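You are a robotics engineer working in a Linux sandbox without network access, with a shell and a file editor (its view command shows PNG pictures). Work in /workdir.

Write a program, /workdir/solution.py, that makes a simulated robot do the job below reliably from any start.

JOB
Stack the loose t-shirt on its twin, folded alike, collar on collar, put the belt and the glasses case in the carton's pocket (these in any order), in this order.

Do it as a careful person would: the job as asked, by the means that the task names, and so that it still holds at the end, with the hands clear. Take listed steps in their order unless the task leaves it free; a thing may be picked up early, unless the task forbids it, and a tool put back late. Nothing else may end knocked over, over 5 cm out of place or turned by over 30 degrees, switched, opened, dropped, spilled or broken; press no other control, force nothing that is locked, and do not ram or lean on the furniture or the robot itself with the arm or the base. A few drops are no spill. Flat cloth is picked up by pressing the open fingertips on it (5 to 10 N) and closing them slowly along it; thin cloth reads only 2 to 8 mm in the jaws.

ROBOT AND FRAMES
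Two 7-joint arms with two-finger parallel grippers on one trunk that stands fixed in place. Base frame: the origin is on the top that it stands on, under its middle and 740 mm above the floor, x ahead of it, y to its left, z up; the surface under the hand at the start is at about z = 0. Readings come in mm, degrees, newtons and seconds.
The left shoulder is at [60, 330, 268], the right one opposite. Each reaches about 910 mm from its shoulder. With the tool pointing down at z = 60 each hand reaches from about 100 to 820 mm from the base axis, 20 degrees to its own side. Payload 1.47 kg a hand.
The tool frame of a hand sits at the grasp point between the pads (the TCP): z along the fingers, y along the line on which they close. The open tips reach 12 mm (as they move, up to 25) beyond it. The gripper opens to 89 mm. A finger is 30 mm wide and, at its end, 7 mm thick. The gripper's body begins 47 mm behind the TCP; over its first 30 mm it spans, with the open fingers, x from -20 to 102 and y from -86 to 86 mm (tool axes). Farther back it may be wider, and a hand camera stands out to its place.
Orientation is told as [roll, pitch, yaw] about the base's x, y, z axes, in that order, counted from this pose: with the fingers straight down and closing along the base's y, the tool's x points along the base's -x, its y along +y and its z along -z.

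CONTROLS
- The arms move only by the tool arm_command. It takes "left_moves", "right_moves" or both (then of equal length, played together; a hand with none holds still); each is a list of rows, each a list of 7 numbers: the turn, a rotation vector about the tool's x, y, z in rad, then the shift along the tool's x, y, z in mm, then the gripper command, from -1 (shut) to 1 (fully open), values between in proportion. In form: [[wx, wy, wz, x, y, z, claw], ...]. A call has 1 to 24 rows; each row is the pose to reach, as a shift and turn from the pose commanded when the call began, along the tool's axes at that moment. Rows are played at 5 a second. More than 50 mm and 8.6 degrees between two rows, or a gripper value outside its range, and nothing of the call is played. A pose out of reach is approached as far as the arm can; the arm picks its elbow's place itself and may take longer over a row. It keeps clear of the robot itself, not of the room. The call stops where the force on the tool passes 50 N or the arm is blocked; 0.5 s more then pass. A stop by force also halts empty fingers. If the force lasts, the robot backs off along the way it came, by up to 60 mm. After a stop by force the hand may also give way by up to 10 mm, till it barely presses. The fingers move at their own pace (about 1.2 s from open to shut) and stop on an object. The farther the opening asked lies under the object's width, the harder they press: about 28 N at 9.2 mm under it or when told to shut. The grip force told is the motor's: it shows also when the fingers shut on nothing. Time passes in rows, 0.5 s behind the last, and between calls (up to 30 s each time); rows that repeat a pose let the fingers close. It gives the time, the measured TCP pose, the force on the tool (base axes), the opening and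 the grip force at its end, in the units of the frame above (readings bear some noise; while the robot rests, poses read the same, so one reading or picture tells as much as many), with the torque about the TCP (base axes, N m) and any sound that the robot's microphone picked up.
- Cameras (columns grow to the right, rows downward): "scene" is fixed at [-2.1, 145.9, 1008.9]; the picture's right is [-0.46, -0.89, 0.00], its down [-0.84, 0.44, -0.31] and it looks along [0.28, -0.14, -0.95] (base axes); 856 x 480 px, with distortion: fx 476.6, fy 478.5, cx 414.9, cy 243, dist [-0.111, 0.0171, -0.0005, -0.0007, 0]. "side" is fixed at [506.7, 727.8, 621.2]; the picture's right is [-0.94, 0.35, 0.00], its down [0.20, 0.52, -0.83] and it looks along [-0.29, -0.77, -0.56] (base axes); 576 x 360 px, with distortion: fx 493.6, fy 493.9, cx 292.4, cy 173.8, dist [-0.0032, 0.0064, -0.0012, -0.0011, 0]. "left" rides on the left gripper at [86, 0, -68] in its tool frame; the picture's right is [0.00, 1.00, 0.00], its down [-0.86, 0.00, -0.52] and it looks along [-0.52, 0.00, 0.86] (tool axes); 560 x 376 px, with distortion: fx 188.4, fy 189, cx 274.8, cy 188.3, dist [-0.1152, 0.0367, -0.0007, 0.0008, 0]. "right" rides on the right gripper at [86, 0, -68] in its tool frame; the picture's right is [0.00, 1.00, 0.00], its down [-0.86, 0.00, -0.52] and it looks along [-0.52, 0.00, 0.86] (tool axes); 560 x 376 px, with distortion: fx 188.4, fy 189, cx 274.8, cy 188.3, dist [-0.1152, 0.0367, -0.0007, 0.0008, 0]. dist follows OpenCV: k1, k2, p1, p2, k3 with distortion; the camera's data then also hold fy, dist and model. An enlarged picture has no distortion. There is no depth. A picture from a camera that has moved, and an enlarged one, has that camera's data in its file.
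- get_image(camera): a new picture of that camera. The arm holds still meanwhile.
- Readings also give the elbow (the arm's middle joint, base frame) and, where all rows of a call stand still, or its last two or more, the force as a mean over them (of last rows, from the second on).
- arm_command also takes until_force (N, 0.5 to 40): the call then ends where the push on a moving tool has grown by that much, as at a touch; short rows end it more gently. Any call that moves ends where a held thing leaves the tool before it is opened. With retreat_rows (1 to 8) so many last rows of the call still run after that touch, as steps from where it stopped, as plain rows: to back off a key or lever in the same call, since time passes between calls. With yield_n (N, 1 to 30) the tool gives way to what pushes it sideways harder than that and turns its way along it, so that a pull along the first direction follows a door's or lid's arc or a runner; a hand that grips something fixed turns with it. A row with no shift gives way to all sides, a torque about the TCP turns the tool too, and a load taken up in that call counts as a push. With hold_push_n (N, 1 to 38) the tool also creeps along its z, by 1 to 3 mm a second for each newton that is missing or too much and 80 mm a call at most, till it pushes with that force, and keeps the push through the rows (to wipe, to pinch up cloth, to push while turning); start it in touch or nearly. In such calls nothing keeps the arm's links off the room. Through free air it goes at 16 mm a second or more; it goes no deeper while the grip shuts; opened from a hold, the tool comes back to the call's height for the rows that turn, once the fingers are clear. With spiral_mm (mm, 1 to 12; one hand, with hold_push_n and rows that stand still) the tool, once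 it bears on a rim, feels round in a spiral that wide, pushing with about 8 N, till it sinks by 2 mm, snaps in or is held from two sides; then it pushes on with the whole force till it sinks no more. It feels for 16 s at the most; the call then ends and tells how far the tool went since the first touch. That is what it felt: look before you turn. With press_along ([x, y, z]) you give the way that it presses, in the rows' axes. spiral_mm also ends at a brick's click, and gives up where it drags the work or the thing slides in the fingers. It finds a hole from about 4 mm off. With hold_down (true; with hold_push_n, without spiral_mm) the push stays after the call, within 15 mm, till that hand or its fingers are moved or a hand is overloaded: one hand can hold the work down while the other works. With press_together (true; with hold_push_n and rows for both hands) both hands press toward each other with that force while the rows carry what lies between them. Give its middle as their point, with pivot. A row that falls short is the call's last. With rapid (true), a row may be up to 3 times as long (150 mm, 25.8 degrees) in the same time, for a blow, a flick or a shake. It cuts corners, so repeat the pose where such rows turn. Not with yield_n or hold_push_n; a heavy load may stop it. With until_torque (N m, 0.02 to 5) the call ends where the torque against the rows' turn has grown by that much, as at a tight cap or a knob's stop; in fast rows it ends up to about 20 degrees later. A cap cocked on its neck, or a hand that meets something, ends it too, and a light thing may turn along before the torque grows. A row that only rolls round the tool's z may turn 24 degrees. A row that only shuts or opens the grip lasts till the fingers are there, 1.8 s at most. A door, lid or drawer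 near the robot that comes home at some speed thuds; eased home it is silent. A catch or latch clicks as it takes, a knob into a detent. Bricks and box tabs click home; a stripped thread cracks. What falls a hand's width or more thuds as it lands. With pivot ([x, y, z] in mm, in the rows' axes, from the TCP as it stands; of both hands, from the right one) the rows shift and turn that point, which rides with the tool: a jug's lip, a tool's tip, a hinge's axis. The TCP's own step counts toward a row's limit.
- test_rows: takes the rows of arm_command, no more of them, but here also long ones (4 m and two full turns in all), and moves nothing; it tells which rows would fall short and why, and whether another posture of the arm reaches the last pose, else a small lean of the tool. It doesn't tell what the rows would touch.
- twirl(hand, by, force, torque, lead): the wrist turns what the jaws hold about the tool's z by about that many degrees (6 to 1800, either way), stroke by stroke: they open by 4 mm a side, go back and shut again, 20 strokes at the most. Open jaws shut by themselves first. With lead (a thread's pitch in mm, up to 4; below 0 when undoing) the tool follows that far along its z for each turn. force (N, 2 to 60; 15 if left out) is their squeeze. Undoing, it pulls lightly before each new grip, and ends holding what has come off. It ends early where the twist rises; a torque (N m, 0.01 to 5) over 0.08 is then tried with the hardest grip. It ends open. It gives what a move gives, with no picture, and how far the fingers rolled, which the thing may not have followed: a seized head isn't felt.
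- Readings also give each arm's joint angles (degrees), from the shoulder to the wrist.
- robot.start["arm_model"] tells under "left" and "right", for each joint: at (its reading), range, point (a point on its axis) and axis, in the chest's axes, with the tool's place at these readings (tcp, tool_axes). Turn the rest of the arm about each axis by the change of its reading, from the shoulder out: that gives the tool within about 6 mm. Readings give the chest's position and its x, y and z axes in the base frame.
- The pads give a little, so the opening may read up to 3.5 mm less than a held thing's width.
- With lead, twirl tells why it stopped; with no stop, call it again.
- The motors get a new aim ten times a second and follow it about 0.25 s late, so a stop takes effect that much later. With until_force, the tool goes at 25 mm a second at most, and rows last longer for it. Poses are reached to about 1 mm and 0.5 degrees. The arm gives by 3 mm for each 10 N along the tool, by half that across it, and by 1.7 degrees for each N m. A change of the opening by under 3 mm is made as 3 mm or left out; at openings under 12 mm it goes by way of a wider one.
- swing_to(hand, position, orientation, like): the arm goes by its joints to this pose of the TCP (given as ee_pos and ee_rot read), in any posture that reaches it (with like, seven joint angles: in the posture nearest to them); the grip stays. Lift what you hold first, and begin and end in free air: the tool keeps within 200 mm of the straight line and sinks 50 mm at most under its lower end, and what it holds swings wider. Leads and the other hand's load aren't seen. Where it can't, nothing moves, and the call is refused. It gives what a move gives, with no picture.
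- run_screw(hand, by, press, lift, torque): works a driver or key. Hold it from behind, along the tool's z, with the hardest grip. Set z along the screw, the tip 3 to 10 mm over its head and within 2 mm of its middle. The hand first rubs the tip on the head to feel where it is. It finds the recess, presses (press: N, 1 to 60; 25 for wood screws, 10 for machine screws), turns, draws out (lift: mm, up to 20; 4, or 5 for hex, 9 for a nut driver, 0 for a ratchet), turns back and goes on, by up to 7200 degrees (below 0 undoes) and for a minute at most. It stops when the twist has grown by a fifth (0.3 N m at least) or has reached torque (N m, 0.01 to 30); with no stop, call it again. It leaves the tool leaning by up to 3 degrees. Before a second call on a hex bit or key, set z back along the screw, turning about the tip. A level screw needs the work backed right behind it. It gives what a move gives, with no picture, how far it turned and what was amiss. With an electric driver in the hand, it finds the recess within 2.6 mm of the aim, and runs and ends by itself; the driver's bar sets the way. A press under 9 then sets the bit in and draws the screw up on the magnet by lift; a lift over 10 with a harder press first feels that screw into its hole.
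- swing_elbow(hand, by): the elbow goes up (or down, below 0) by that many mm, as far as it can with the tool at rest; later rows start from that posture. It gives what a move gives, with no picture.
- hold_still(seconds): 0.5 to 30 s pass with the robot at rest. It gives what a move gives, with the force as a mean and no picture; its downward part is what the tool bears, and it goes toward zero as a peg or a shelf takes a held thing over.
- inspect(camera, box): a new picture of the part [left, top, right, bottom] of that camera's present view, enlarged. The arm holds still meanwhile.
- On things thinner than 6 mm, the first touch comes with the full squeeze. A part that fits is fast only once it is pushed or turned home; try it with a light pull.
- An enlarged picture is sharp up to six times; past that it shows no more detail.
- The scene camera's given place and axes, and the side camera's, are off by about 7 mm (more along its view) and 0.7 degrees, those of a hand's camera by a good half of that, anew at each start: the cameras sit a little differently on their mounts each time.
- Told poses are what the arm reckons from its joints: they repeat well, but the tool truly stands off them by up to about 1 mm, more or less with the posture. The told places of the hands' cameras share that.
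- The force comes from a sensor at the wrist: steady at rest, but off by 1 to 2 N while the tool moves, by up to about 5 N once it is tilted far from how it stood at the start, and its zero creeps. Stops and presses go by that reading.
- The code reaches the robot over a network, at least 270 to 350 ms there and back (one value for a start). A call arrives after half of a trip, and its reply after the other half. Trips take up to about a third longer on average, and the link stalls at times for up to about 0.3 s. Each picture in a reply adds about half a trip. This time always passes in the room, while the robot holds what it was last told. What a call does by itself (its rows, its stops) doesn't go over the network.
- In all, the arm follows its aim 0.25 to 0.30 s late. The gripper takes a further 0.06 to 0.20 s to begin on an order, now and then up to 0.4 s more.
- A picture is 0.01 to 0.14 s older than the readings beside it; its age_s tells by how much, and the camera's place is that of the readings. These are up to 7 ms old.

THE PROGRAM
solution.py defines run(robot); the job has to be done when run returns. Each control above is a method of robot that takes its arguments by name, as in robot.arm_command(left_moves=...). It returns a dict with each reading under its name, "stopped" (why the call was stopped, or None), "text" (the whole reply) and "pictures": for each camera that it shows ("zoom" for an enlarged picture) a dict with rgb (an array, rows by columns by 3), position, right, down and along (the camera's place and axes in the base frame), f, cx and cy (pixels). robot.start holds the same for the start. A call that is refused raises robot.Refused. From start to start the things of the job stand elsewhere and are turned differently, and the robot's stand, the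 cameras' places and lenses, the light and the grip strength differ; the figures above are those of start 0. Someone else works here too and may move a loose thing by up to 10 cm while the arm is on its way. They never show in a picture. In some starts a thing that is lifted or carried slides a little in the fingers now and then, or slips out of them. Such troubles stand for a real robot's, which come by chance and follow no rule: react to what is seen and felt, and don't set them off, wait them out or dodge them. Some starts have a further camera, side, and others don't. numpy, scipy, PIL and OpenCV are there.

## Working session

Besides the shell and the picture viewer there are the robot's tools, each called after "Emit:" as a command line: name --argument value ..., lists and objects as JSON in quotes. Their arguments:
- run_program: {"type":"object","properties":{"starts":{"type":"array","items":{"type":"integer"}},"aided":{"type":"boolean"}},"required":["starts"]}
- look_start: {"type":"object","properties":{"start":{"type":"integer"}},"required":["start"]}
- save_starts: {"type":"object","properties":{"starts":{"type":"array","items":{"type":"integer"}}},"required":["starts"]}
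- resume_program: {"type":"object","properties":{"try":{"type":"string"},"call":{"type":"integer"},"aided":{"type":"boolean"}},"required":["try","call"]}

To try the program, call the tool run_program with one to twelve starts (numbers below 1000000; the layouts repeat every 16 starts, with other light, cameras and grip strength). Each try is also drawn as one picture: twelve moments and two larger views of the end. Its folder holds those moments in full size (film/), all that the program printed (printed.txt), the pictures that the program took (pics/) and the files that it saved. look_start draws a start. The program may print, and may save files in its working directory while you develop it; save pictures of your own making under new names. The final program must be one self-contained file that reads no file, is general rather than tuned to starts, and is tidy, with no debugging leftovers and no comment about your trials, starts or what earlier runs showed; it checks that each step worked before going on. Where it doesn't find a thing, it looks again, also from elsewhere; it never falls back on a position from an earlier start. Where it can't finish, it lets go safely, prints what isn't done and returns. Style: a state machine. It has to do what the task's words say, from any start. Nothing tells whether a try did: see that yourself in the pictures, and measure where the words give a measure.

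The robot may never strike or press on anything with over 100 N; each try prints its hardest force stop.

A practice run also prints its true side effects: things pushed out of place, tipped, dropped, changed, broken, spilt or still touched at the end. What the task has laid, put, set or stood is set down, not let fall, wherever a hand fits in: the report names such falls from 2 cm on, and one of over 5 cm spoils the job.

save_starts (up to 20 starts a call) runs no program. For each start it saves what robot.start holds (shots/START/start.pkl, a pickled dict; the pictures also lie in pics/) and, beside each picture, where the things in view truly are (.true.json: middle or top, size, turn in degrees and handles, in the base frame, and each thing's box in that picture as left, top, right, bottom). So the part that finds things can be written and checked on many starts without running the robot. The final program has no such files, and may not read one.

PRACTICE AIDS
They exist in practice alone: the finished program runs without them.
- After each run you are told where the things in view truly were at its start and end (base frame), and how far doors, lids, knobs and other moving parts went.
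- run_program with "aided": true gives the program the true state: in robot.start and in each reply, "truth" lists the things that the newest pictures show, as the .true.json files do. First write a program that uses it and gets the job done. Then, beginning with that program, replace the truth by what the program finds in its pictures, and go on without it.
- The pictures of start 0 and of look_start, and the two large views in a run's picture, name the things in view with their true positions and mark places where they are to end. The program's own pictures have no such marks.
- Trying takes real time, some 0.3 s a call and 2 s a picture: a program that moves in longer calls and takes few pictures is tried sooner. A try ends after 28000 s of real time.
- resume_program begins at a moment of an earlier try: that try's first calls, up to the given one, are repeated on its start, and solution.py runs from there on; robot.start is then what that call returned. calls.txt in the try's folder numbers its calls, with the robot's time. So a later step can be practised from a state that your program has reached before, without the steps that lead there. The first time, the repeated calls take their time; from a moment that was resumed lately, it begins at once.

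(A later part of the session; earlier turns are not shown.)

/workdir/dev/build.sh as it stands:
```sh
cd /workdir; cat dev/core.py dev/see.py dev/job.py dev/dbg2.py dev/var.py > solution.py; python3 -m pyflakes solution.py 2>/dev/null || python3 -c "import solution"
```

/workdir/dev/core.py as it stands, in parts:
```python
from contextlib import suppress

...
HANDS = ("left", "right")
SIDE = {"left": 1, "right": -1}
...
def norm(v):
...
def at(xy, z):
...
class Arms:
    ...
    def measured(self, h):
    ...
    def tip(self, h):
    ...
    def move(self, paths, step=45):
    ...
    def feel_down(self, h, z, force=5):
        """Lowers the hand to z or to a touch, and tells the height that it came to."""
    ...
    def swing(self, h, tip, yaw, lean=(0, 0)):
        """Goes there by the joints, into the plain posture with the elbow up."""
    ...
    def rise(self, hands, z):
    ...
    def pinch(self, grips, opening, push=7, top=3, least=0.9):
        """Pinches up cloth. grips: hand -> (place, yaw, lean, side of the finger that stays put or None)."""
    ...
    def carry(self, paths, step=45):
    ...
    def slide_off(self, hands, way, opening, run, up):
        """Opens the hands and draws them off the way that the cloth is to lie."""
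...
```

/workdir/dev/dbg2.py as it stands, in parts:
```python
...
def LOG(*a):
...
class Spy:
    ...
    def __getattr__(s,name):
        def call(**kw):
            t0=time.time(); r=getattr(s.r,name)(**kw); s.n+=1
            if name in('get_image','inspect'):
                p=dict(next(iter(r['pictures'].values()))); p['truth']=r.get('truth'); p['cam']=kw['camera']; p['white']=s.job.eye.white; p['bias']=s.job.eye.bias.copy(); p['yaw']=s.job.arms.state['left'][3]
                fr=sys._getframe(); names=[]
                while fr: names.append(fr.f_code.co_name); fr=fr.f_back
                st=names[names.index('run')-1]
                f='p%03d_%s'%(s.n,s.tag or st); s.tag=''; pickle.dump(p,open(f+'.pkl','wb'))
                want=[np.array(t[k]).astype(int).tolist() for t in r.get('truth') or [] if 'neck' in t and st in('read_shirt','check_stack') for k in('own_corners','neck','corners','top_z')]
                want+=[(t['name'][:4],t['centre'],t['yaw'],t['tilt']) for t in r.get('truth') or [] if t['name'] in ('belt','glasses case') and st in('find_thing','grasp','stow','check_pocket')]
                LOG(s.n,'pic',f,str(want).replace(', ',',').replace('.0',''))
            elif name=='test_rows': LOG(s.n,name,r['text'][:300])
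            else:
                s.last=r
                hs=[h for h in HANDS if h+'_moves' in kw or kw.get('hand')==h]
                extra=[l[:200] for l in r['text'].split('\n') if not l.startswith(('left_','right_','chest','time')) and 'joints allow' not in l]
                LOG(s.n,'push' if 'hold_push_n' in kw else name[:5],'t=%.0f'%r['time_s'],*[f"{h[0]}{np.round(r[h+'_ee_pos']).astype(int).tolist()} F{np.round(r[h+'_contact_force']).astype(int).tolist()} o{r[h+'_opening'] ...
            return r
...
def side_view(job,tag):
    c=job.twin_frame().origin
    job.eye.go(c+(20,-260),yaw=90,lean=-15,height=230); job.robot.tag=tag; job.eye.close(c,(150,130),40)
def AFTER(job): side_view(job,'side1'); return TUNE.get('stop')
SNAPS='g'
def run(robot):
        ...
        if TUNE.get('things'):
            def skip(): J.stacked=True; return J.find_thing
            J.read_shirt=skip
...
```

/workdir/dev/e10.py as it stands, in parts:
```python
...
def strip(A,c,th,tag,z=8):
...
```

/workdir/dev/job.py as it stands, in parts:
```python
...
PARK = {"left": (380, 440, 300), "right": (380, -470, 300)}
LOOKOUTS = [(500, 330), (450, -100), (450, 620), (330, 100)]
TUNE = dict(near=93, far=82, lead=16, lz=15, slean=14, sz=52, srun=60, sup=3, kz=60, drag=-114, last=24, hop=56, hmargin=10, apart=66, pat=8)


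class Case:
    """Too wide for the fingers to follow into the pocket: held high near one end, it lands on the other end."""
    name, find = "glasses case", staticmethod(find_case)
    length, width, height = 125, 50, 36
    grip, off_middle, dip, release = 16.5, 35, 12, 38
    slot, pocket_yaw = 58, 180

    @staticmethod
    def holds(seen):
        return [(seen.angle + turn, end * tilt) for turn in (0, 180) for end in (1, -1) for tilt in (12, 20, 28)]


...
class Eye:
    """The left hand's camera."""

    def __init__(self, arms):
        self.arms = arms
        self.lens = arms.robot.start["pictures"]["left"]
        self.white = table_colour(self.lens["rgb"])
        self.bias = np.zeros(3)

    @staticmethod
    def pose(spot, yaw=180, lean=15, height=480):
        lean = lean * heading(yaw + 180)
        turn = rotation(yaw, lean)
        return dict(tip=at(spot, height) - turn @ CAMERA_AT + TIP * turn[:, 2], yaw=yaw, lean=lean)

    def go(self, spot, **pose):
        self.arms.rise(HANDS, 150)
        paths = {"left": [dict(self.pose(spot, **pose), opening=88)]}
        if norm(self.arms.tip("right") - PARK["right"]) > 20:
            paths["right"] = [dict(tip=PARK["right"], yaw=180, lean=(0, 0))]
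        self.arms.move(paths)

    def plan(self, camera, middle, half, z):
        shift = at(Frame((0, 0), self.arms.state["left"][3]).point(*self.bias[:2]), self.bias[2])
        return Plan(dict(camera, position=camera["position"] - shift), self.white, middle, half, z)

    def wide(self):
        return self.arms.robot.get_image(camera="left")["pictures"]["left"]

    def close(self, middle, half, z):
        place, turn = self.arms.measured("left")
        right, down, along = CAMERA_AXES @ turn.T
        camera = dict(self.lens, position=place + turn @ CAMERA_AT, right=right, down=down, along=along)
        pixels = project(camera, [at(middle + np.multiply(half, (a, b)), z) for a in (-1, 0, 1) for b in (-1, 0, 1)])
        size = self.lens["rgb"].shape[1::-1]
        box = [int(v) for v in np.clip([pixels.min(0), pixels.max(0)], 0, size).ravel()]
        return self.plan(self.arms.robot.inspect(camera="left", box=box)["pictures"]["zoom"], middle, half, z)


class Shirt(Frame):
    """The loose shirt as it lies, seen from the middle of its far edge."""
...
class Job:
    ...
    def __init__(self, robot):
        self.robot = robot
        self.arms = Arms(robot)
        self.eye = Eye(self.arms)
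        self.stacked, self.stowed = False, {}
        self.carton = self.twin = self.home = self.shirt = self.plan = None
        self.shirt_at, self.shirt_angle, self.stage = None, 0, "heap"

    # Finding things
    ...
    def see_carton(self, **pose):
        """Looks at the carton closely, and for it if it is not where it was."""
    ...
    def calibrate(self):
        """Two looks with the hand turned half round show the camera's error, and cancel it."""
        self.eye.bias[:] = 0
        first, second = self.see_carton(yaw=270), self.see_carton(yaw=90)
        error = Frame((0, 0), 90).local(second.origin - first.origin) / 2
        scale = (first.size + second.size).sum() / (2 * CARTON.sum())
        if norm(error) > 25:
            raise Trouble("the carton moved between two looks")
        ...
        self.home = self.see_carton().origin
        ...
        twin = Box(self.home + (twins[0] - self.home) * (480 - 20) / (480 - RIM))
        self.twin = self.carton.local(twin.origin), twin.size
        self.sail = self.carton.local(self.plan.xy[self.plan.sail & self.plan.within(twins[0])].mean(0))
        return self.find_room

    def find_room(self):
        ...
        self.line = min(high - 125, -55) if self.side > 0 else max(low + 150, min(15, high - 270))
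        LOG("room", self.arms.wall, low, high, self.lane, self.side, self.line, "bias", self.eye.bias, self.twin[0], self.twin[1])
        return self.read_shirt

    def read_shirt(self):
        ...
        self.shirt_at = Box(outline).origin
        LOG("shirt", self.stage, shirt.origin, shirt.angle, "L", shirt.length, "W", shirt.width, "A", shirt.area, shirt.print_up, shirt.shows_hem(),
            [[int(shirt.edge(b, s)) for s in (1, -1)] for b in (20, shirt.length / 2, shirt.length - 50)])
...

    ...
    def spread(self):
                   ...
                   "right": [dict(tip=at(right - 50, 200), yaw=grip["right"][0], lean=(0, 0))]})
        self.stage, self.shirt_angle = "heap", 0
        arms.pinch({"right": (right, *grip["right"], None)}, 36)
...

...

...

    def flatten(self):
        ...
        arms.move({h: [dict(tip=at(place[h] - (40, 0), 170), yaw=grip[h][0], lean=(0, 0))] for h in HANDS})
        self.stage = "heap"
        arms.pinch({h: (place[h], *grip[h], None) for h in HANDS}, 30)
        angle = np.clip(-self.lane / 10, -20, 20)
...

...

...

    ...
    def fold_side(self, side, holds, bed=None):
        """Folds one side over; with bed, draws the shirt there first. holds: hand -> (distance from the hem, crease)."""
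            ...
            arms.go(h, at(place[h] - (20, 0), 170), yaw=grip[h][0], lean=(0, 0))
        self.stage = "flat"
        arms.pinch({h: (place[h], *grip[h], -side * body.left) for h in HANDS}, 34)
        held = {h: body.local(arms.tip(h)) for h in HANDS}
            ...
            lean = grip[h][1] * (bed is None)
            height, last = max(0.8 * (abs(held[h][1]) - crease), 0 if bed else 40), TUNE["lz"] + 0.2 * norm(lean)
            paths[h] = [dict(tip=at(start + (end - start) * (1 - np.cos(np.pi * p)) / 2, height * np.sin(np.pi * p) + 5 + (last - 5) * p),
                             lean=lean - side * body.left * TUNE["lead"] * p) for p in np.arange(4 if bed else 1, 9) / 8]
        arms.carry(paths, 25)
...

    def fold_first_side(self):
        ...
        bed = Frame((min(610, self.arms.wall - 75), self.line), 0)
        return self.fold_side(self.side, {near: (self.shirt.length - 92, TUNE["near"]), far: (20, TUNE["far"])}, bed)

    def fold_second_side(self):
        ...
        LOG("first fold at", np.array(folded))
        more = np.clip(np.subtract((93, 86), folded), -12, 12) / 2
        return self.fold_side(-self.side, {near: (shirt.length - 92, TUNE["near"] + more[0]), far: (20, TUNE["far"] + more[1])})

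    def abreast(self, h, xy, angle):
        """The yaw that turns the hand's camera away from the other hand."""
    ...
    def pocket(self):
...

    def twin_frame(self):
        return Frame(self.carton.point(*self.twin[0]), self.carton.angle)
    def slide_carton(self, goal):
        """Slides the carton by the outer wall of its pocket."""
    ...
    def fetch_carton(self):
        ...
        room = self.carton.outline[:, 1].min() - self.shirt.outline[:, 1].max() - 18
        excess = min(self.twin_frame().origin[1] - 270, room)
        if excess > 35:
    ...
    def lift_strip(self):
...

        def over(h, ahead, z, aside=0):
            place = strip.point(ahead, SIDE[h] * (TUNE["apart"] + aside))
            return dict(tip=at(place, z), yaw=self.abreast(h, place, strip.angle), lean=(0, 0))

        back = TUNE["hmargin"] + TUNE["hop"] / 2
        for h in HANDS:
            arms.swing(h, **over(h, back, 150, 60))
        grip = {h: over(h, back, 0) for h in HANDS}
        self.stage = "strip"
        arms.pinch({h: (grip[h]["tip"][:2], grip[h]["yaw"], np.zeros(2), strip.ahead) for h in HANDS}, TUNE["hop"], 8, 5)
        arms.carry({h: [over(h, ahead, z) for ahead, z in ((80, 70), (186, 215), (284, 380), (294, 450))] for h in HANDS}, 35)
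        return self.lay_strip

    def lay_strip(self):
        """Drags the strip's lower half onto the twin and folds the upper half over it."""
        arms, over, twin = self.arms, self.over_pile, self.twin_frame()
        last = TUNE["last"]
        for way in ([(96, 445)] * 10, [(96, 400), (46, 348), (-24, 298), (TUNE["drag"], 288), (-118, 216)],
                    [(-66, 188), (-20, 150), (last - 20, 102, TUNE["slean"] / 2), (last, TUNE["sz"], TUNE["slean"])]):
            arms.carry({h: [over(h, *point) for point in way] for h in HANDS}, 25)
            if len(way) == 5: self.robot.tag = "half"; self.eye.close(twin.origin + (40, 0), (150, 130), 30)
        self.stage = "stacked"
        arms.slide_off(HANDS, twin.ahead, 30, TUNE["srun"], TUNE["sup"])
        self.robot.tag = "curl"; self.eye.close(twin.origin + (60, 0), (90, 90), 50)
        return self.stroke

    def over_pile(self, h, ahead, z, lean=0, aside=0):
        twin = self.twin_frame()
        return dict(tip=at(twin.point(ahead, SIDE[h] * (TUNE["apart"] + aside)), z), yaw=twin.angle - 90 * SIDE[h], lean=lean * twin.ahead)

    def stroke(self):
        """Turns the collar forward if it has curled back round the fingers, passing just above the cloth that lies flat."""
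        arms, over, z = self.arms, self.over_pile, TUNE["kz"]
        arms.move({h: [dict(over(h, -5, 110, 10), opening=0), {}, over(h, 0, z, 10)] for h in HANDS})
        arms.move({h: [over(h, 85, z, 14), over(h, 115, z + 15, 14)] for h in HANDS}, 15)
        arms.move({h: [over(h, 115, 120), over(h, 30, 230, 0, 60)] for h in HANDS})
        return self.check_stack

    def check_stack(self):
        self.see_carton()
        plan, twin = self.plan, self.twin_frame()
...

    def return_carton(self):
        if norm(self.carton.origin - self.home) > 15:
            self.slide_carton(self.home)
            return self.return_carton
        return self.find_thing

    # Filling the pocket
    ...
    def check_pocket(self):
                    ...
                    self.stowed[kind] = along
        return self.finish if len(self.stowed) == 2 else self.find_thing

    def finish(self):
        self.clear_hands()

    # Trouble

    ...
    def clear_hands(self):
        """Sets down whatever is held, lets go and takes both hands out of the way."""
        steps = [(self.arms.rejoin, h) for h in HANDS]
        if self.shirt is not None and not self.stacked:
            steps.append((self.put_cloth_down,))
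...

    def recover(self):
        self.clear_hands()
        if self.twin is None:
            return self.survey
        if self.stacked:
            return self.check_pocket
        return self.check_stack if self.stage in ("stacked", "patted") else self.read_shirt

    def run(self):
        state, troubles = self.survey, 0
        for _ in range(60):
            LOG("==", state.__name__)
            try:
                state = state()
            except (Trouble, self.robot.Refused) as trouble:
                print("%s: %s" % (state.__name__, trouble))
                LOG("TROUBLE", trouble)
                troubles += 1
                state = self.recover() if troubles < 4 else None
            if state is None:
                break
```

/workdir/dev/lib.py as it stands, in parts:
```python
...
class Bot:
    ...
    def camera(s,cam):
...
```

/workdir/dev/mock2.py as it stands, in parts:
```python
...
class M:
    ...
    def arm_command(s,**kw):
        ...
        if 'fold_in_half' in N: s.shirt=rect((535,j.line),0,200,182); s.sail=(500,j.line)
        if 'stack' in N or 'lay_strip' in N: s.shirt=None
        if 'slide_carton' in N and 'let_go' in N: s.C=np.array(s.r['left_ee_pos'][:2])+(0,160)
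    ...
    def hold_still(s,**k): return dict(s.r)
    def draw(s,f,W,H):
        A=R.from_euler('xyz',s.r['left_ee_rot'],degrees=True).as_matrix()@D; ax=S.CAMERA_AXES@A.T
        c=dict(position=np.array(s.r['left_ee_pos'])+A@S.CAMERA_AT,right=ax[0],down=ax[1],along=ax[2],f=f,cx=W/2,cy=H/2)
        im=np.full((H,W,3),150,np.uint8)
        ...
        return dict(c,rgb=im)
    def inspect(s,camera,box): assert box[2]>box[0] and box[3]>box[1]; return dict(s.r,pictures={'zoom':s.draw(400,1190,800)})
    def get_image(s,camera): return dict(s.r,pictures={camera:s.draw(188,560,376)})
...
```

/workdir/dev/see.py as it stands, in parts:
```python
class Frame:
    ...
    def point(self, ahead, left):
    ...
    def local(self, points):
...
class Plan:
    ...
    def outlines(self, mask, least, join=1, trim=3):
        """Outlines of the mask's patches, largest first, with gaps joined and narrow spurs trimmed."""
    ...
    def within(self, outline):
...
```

```bash
cd /workdir; cp dev/job.py dev/job_024.py; python3 - <<'E'
s=open('dev/job.py').read()
def rep(a,b,n=1):
    global s
    assert s.count(a)>=1,a
    if n==1: assert s.count(a)==1,(a,s.count(a))
    s=s.replace(a,b)
def cut(a,b,new):
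    global s
    i=s.index(a); j=s.index(b,i) if b else len(s); s=s[:i]+new+s[j:]
cut('TUNE = dict(','\n\n\nclass Case','''CREASE_AT_SLEEVE, CREASE_AT_HEM = 93, 82
SHOULDERS_APART = 132
PRINT_TO_COLLAR = 120''')
rep('''    """The left hand's camera."""

    def __init__(self, arms):
        self.arms = arms
        self.lens = arms.robot.start["pictures"]["left"]''','''    """A hand's camera."""

    def __init__(self, arms, hand):
        self.arms, self.hand = arms, hand
        self.lens = arms.robot.start["pictures"][hand]''')
rep('''    def go(self, spot, **pose):
        self.arms.rise(HANDS, 150)
        paths = {"left": [dict(self.pose(spot, **pose), opening=88)]}
        if norm(self.arms.tip("right") - PARK["right"]) > 20:
            paths["right"] = [dict(tip=PARK["right"], yaw=180, lean=(0, 0))]
        self.arms.move(paths)
''','''    def go(self, spot, **pose):
        """Takes the camera over a spot, and the other hand out of the way."""
        self.arms.rise(HANDS, 150)
        paths = {h: [dict(tip=PARK[h], yaw=180, lean=(0, 0))] for h in HANDS if norm(self.arms.tip(h) - PARK[h]) > 20}
        self.arms.move({**paths, self.hand: [dict(self.pose(spot, **pose), opening=88)]})
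''')
rep('self.arms.state["left"][3]).point(*self.bias[:2])','self.arms.state[self.hand][3]).point(*self.bias[:2])')
rep('get_image(camera="left")["pictures"]["left"]','get_image(camera=self.hand)["pictures"][self.hand]')
rep('place, turn = self.arms.measured("left")','place, turn = self.arms.measured(self.hand)')
rep('inspect(camera="left", box=box)','inspect(camera=self.hand, box=box)')
rep('''        self.eye = Eye(self.arms)
        self.stacked, self.stowed = False, {}
        self.carton = self.twin = self.home = self.shirt = self.plan = None
        self.shirt_at, self.shirt_angle, self.stage = None, 0, "heap"
''','''        self.eyes = {h: Eye(self.arms, h) for h in HANDS}
        self.eye = self.eyes["left"]
        self.mishaps = (Trouble, robot.Refused, IndexError, ValueError)
        self.visits = Counter()
        self.carton = self.home = self.twin_place = self.twin_size = None
        self.lane = self.line = self.side = None
        self.plan = self.shirt = self.shirt_at = self.kind = self.thing = self.tilt = None
        self.shirt_angle = 0
        self.laid = self.patted = self.stacked = self.neat = False
        self.stowed = {}
''')
rep('''        self.twin = self.carton.local(twin.origin), twin.size
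        self.sail = self.carton.local(self.plan.xy[self.plan.sail & self.plan.within(twins[0])].mean(0))
''','''        self.twin_place, self.twin_size = self.carton.local(twin.origin), twin.size
''')
s=s.replace('self.twin[0]','self.twin_place').replace('self.twin[1]','self.twin_size').replace('twin_frame()','twin()').replace('def twin_frame(','def twin(')
rep('LOG("shirt", self.stage, shirt.origin','LOG("shirt", "x", shirt.origin')
rep('self.stage, self.shirt_angle = "heap", 0','self.shirt_angle = 0')
rep('        self.stage = "heap"\n','')
rep('        self.stage = "flat"\n','')
rep('TUNE["lz"]','15'); rep('TUNE["lead"]','16')
rep('''        return self.fold_side(self.side, {near: (self.shirt.length - 92, TUNE["near"]), far: (20, TUNE["far"])}, bed)''',
'''        holds = {near: (self.shirt.length - 92, CREASE_AT_SLEEVE), far: (20, CREASE_AT_HEM)}
        return self.fold_side(self.side, holds, bed)''')
rep('''        return self.fold_side(-self.side, {near: (shirt.length - 92, TUNE["near"] + more[0]), far: (20, TUNE["far"] + more[1])})''',
'''        holds = {near: (shirt.length - 92, CREASE_AT_SLEEVE + more[0]), far: (20, CREASE_AT_HEM + more[1])}
        return self.fold_side(-self.side, holds)''')
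rep('np.subtract((93, 86), folded)','np.subtract((CREASE_AT_SLEEVE, CREASE_AT_HEM + 4), folded)')
cut('''        def over(h, ahead, z, aside=0):
            place = strip.point''','    def return_carton','''        def over(h, ahead, z, aside=0):
            place = strip.point(ahead, SIDE[h] * (SHOULDERS_APART / 2 + aside))
            return dict(tip=at(place, z), yaw=self.abreast(h, place, strip.angle), lean=(0, 0))

        grip = {h: over(h, 38, 0) for h in HANDS}
        for h in HANDS:
            arms.swing(h, **over(h, 38, 150, 60))
        arms.pinch({h: (grip[h]["tip"][:2], grip[h]["yaw"], np.zeros(2), strip.ahead) for h in HANDS}, 56, 8, 5)
        way = [(80, 70), (186, 215), (284, 380), (294, 450)]
        arms.carry({h: [over(h, *point) for point in way] for h in HANDS}, 35)
        return self.land_strip

    def over_pile(self, *way):
        """Paths for both hands, side by side over the twin. way: points of (ahead, height, lean, farther apart)."""
        twin = self.twin()

        def over(h, ahead, z, lean=0, aside=0):
            return dict(tip=at(twin.point(ahead, SIDE[h] * (SHOULDERS_APART / 2 + aside)), z),
                        yaw=twin.angle - 90 * SIDE[h], lean=lean * twin.ahead)

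        return {h: [over(h, *point) for point in way] for h in HANDS}

    def land_strip(self):
        """Trails the strip's lower half onto the twin, at a shallow slope so that its flaps stay shut."""
        self.arms.carry(self.over_pile(*[(82, 445)] * 10), 25)
        self.arms.carry(self.over_pile((82, 402), (32, 388), (-28, 358), (-80, 320), (-106, 288), (-118, 216)), 25)
        return self.check_landing

    def check_landing(self):
        """A flap that has fallen open makes the hem too wide; then the strip goes up again."""
        twin, reach = self.twin(), []
        for h in HANDS:
            plan = self.eyes[h].close(twin.point(45, 0), (110, 160), 32)
            cloth = twin.local(plan.outlines(plan.shirt, 5000)[0])
            reach.append((SIDE[h] * cloth[cloth[:, 0] > 0, 1]).max())
        over = np.array(reach) - self.twin_size[1] / 2
        LOG("landing", over)
        if (over.max() > 14 or over.sum() > 18) and self.visits["land_strip"] < 3:
            self.arms.carry(self.over_pile((-60, 300), (40, 400), (82, 445)))
            return self.land_strip
        return self.fold_over

    def fold_over(self):
        """Folds the upper half over the lower one, which brings the collar onto the twin's."""
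        self.arms.carry(self.over_pile((-66, 188), (-20, 150), (4, 102, 7), (24, 52, 14)), 25)
        self.laid = True
        self.arms.slide_off(HANDS, self.twin().ahead, 30, 40, 14)
        return self.stroke

    def stroke(self):
        """Turns a collar that has curled back forward again, passing just above the cloth that lies flat."""
        self.arms.move({h: [dict(above, opening=0), {}, behind]
                        for h, (above, behind) in self.over_pile((-5, 110, 10), (0, 60, 10)).items()})
        self.arms.move(self.over_pile((85, 60, 14), (115, 75, 14)), 15)
        self.arms.move(self.over_pile((115, 120), (30, 230, 0, 60)))
        return self.check_stack

    def check_stack(self):
        """The pile has to be of the twin's size, with the print on top and the collar lying out flat."""
        self.see_carton()
        plan, twin = self.plan, self.twin()
        outline = plan.outlines(plan.shirt, 20000)[0]
        over = (np.abs(twin.local(outline)) - self.twin_size / 2).max()
        sail = plan.xy[plan.sail & plan.within(outline)]
        neck = Shirt(plan, outline, twin.angle + 180).neck()
        flat = neck is not None and len(sail) > 150 and (neck - sail.mean(0)) @ twin.ahead > PRINT_TO_COLLAR
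        LOG("stack over", np.array([twin.local(outline).max(0), -twin.local(outline).min(0)]) - self.twin_size / 2, "sail", twin.local(sail.mean(0)) + (19, 0) if len(sail) else None, flat, "\\ntips", None if neck is None else twin.local(neck))
        if not flat and self.visits["stroke"] < 2:
            for h, (above,) in self.over_pile((30, 230, 0, 60)).items():
                self.arms.swing(h, **above)
            return self.stroke
        if not self.patted:
            return self.pat
        self.stacked, self.neat = True, flat and over < 28
        AFTER(self)
        return self.return_carton

    def pat(self):
        """Pats the pile flat along its middle, its fold and its shoulders."""
        arms, twin = self.arms, self.twin()
        self.patted = True
        for ahead, opening in ((40, 0), (10, 0), (-20, 0), (-50, 0), (-90, 0), (-90, 88), (30, 88)):
            above = dict(tip=at(twin.point(ahead, 0), 85), yaw=twin.angle + 180, lean=(0, 0), opening=opening)
            arms.move({"left": [above, {}, {}]})
            arms.feel_down("left", 10, 8)
            arms.rise(["left"], 85)
        return self.check_stack

''')
rep('''        if self.shirt is not None and not self.stacked:''','''        if self.shirt is not None and not self.laid:''')
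cut('    def finish(self):','    # Trouble','')
rep('return self.finish if len(self.stowed) == 2 else self.find_thing','return None if len(self.stowed) == 2 else self.find_thing')
rep('''        if norm(self.carton.origin - self.home) > 15:
            self.slide_carton(self.home)
            return self.return_carton
        return self.find_thing
''','''        if norm(self.carton.origin - self.home) > 15:
            self.slide_carton(self.home)
            return self.return_carton
        return self.check_pocket if self.kind else self.find_thing
''')
cut('    def recover(self):',None,'''    def recover(self):
        self.clear_hands()
        if self.lane is None:
            return self.survey
        if self.stacked:
            self.see_carton()
            return self.return_carton
        return self.check_stack if self.laid else self.read_shirt

    def finish(self):
        """Leaves the hands clear and the carton in its place, and tells what is not done."""
        self.clear_hands()
        if self.home is not None and norm(self.carton.origin - self.home) > 15:
            with suppress(*self.mishaps):
                self.see_carton()
                self.slide_carton(self.home)
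            self.clear_hands()
        if not self.neat:
            print("Not done: the t-shirt is not stacked neatly on its twin.")
        for kind in (Case, Belt):
            if kind not in self.stowed:
                print("Not done: the %s is not in the pocket." % kind.name)

    def run(self):
        state = self.survey
        while state is not None and self.visits["recover"] < 6 and sum(self.visits.values()) < 80:
            LOG("==", state.__name__)
            self.visits[state.__name__] += 1
            try:
                state = state()
            except self.mishaps as mishap:
                print("%s: %s" % (state.__name__, mishap))
                LOG("TROUBLE", repr(mishap))
                state = self.recover
        LOG("== finish")
        self.finish()
''')
open('dev/job.py','w').write(s)
c=open('dev/core.py').read()
c=c.replace("from contextlib import suppress","from collections import Counter\nfrom contextlib import suppress")
open('dev/core.py','w').write(c)
d=open('dev/dbg2.py').read()
d=d.replace("p['white']=s.job.eye.white; p['bias']=s.job.eye.bias.copy(); p['yaw']=s.job.arms.state['left'][3]","E=s.job.eyes[kw['camera']]; p['white']=E.white; p['bias']=E.bias.copy(); p['yaw']=s.job.arms.state[kw['camera']][3]")
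d=d.replace("job.twin_frame()","job.twin()").replace("def AFTER(job): side_view(job,'side1'); return TUNE.get('stop')","class Stop(BaseException): pass\nTUNE={}\ndef AFTER(job):\n    side_view(job,'side1')\n    if TUNE.get('stop'): raise Stop")
d=d.replace("def skip(): J.stacked=True; return J.find_thing","def skip(): J.stacked=J.laid=J.neat=True; return J.find_thing")
d=d.replace("        J.run()\n","        if TUNE.get('hook'): TUNE['hook'](J)\n        J.run()\n    except Stop: pass\n")
open('dev/dbg2.py','w').write(d)
m=open('dev/mock2.py').read()
m=m.replace("if 'stack' in N or 'lay_strip' in N","if 'land_strip' in N").replace("def draw(s,f,W,H):\n        A=R.from_euler('xyz',s.r['left_ee_rot']","def draw(s,f,W,H,h='left'):\n        A=R.from_euler('xyz',s.r[h+'_ee_rot']").replace("c=dict(position=np.array(s.r['left_ee_pos'])","c=dict(position=np.array(s.r[h+'_ee_pos'])").replace("s.draw(400,1190,800)","s.draw(400,1190,800,camera)")
open('dev/mock2.py','w').write(m)
E
cat > dev/var.py <<'E'
STARTS=[288,289,290,291,292,293,294,295,296,297,298,299]
def VARIANT(n): return {}
E
sh dev/build.sh; python3 dev/mock2.py 256 2>&1 | grep -v -e Warn -e "def poly"; python3 dev/mock2.py 264 2>&1 | grep -v -e Warn -e "def poly"; grep -n "TUNE\|stage" dev/job.py
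```

```text
Not done: the t-shirt is not stacked neatly on its twin.
survey calibrate find_room read_shirt spread read_shirt flatten read_shirt fold_first_side read_shirt fold_second_side read_shirt fetch_carton lift_strip land_strip check_landing fold_over stroke check_stack stroke check_stack pat check_stack return_carton find_thing approach grasp stow check_pocket find_thing approach grasp stow check_pocket finish 216
room 850.0 -469.0 68.0 -197.0 1 -57.0 bias [-0.2, -0.3, 0.0] [0.5, 41.8] [220.0, 182.9]
153 arm_c t=274 r[380,-470,195] F[0,1,0] o40.0 j[57,-19,-18,117,-6,82,-140] 
154 swing t=274 r[380,-470,325] F[0,1,0] o40.0 j[57,-19,-18,117,-6,82,-140] 

Not done: the t-shirt is not stacked neatly on its twin.
survey calibrate find_room read_shirt spread read_shirt flatten read_shirt fold_first_side read_shirt fold_second_side read_shirt fetch_carton read_shirt fetch_carton lift_strip land_strip check_landing fold_over stroke check_stack stroke check_stack pat check_stack return_carton return_carton find_thing approach grasp stow check_pocket find_thing approach grasp stow check_pocket finish 240
room 850.0 -168.0 368.0 97.0 -1 15 bias [0.0, -0.2, 0.4] [-0.5, 41.8] [218.9, 182.9]
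173 arm_c t=314 r[380,-470,195] F[0,1,0] o40.0 j[28,9,12,91,-2,81,-139] 
174 swing t=314 r[380,-470,325] F[0,1,0] o40.0 j[28,9,12,91,-2,81,-139] 
```

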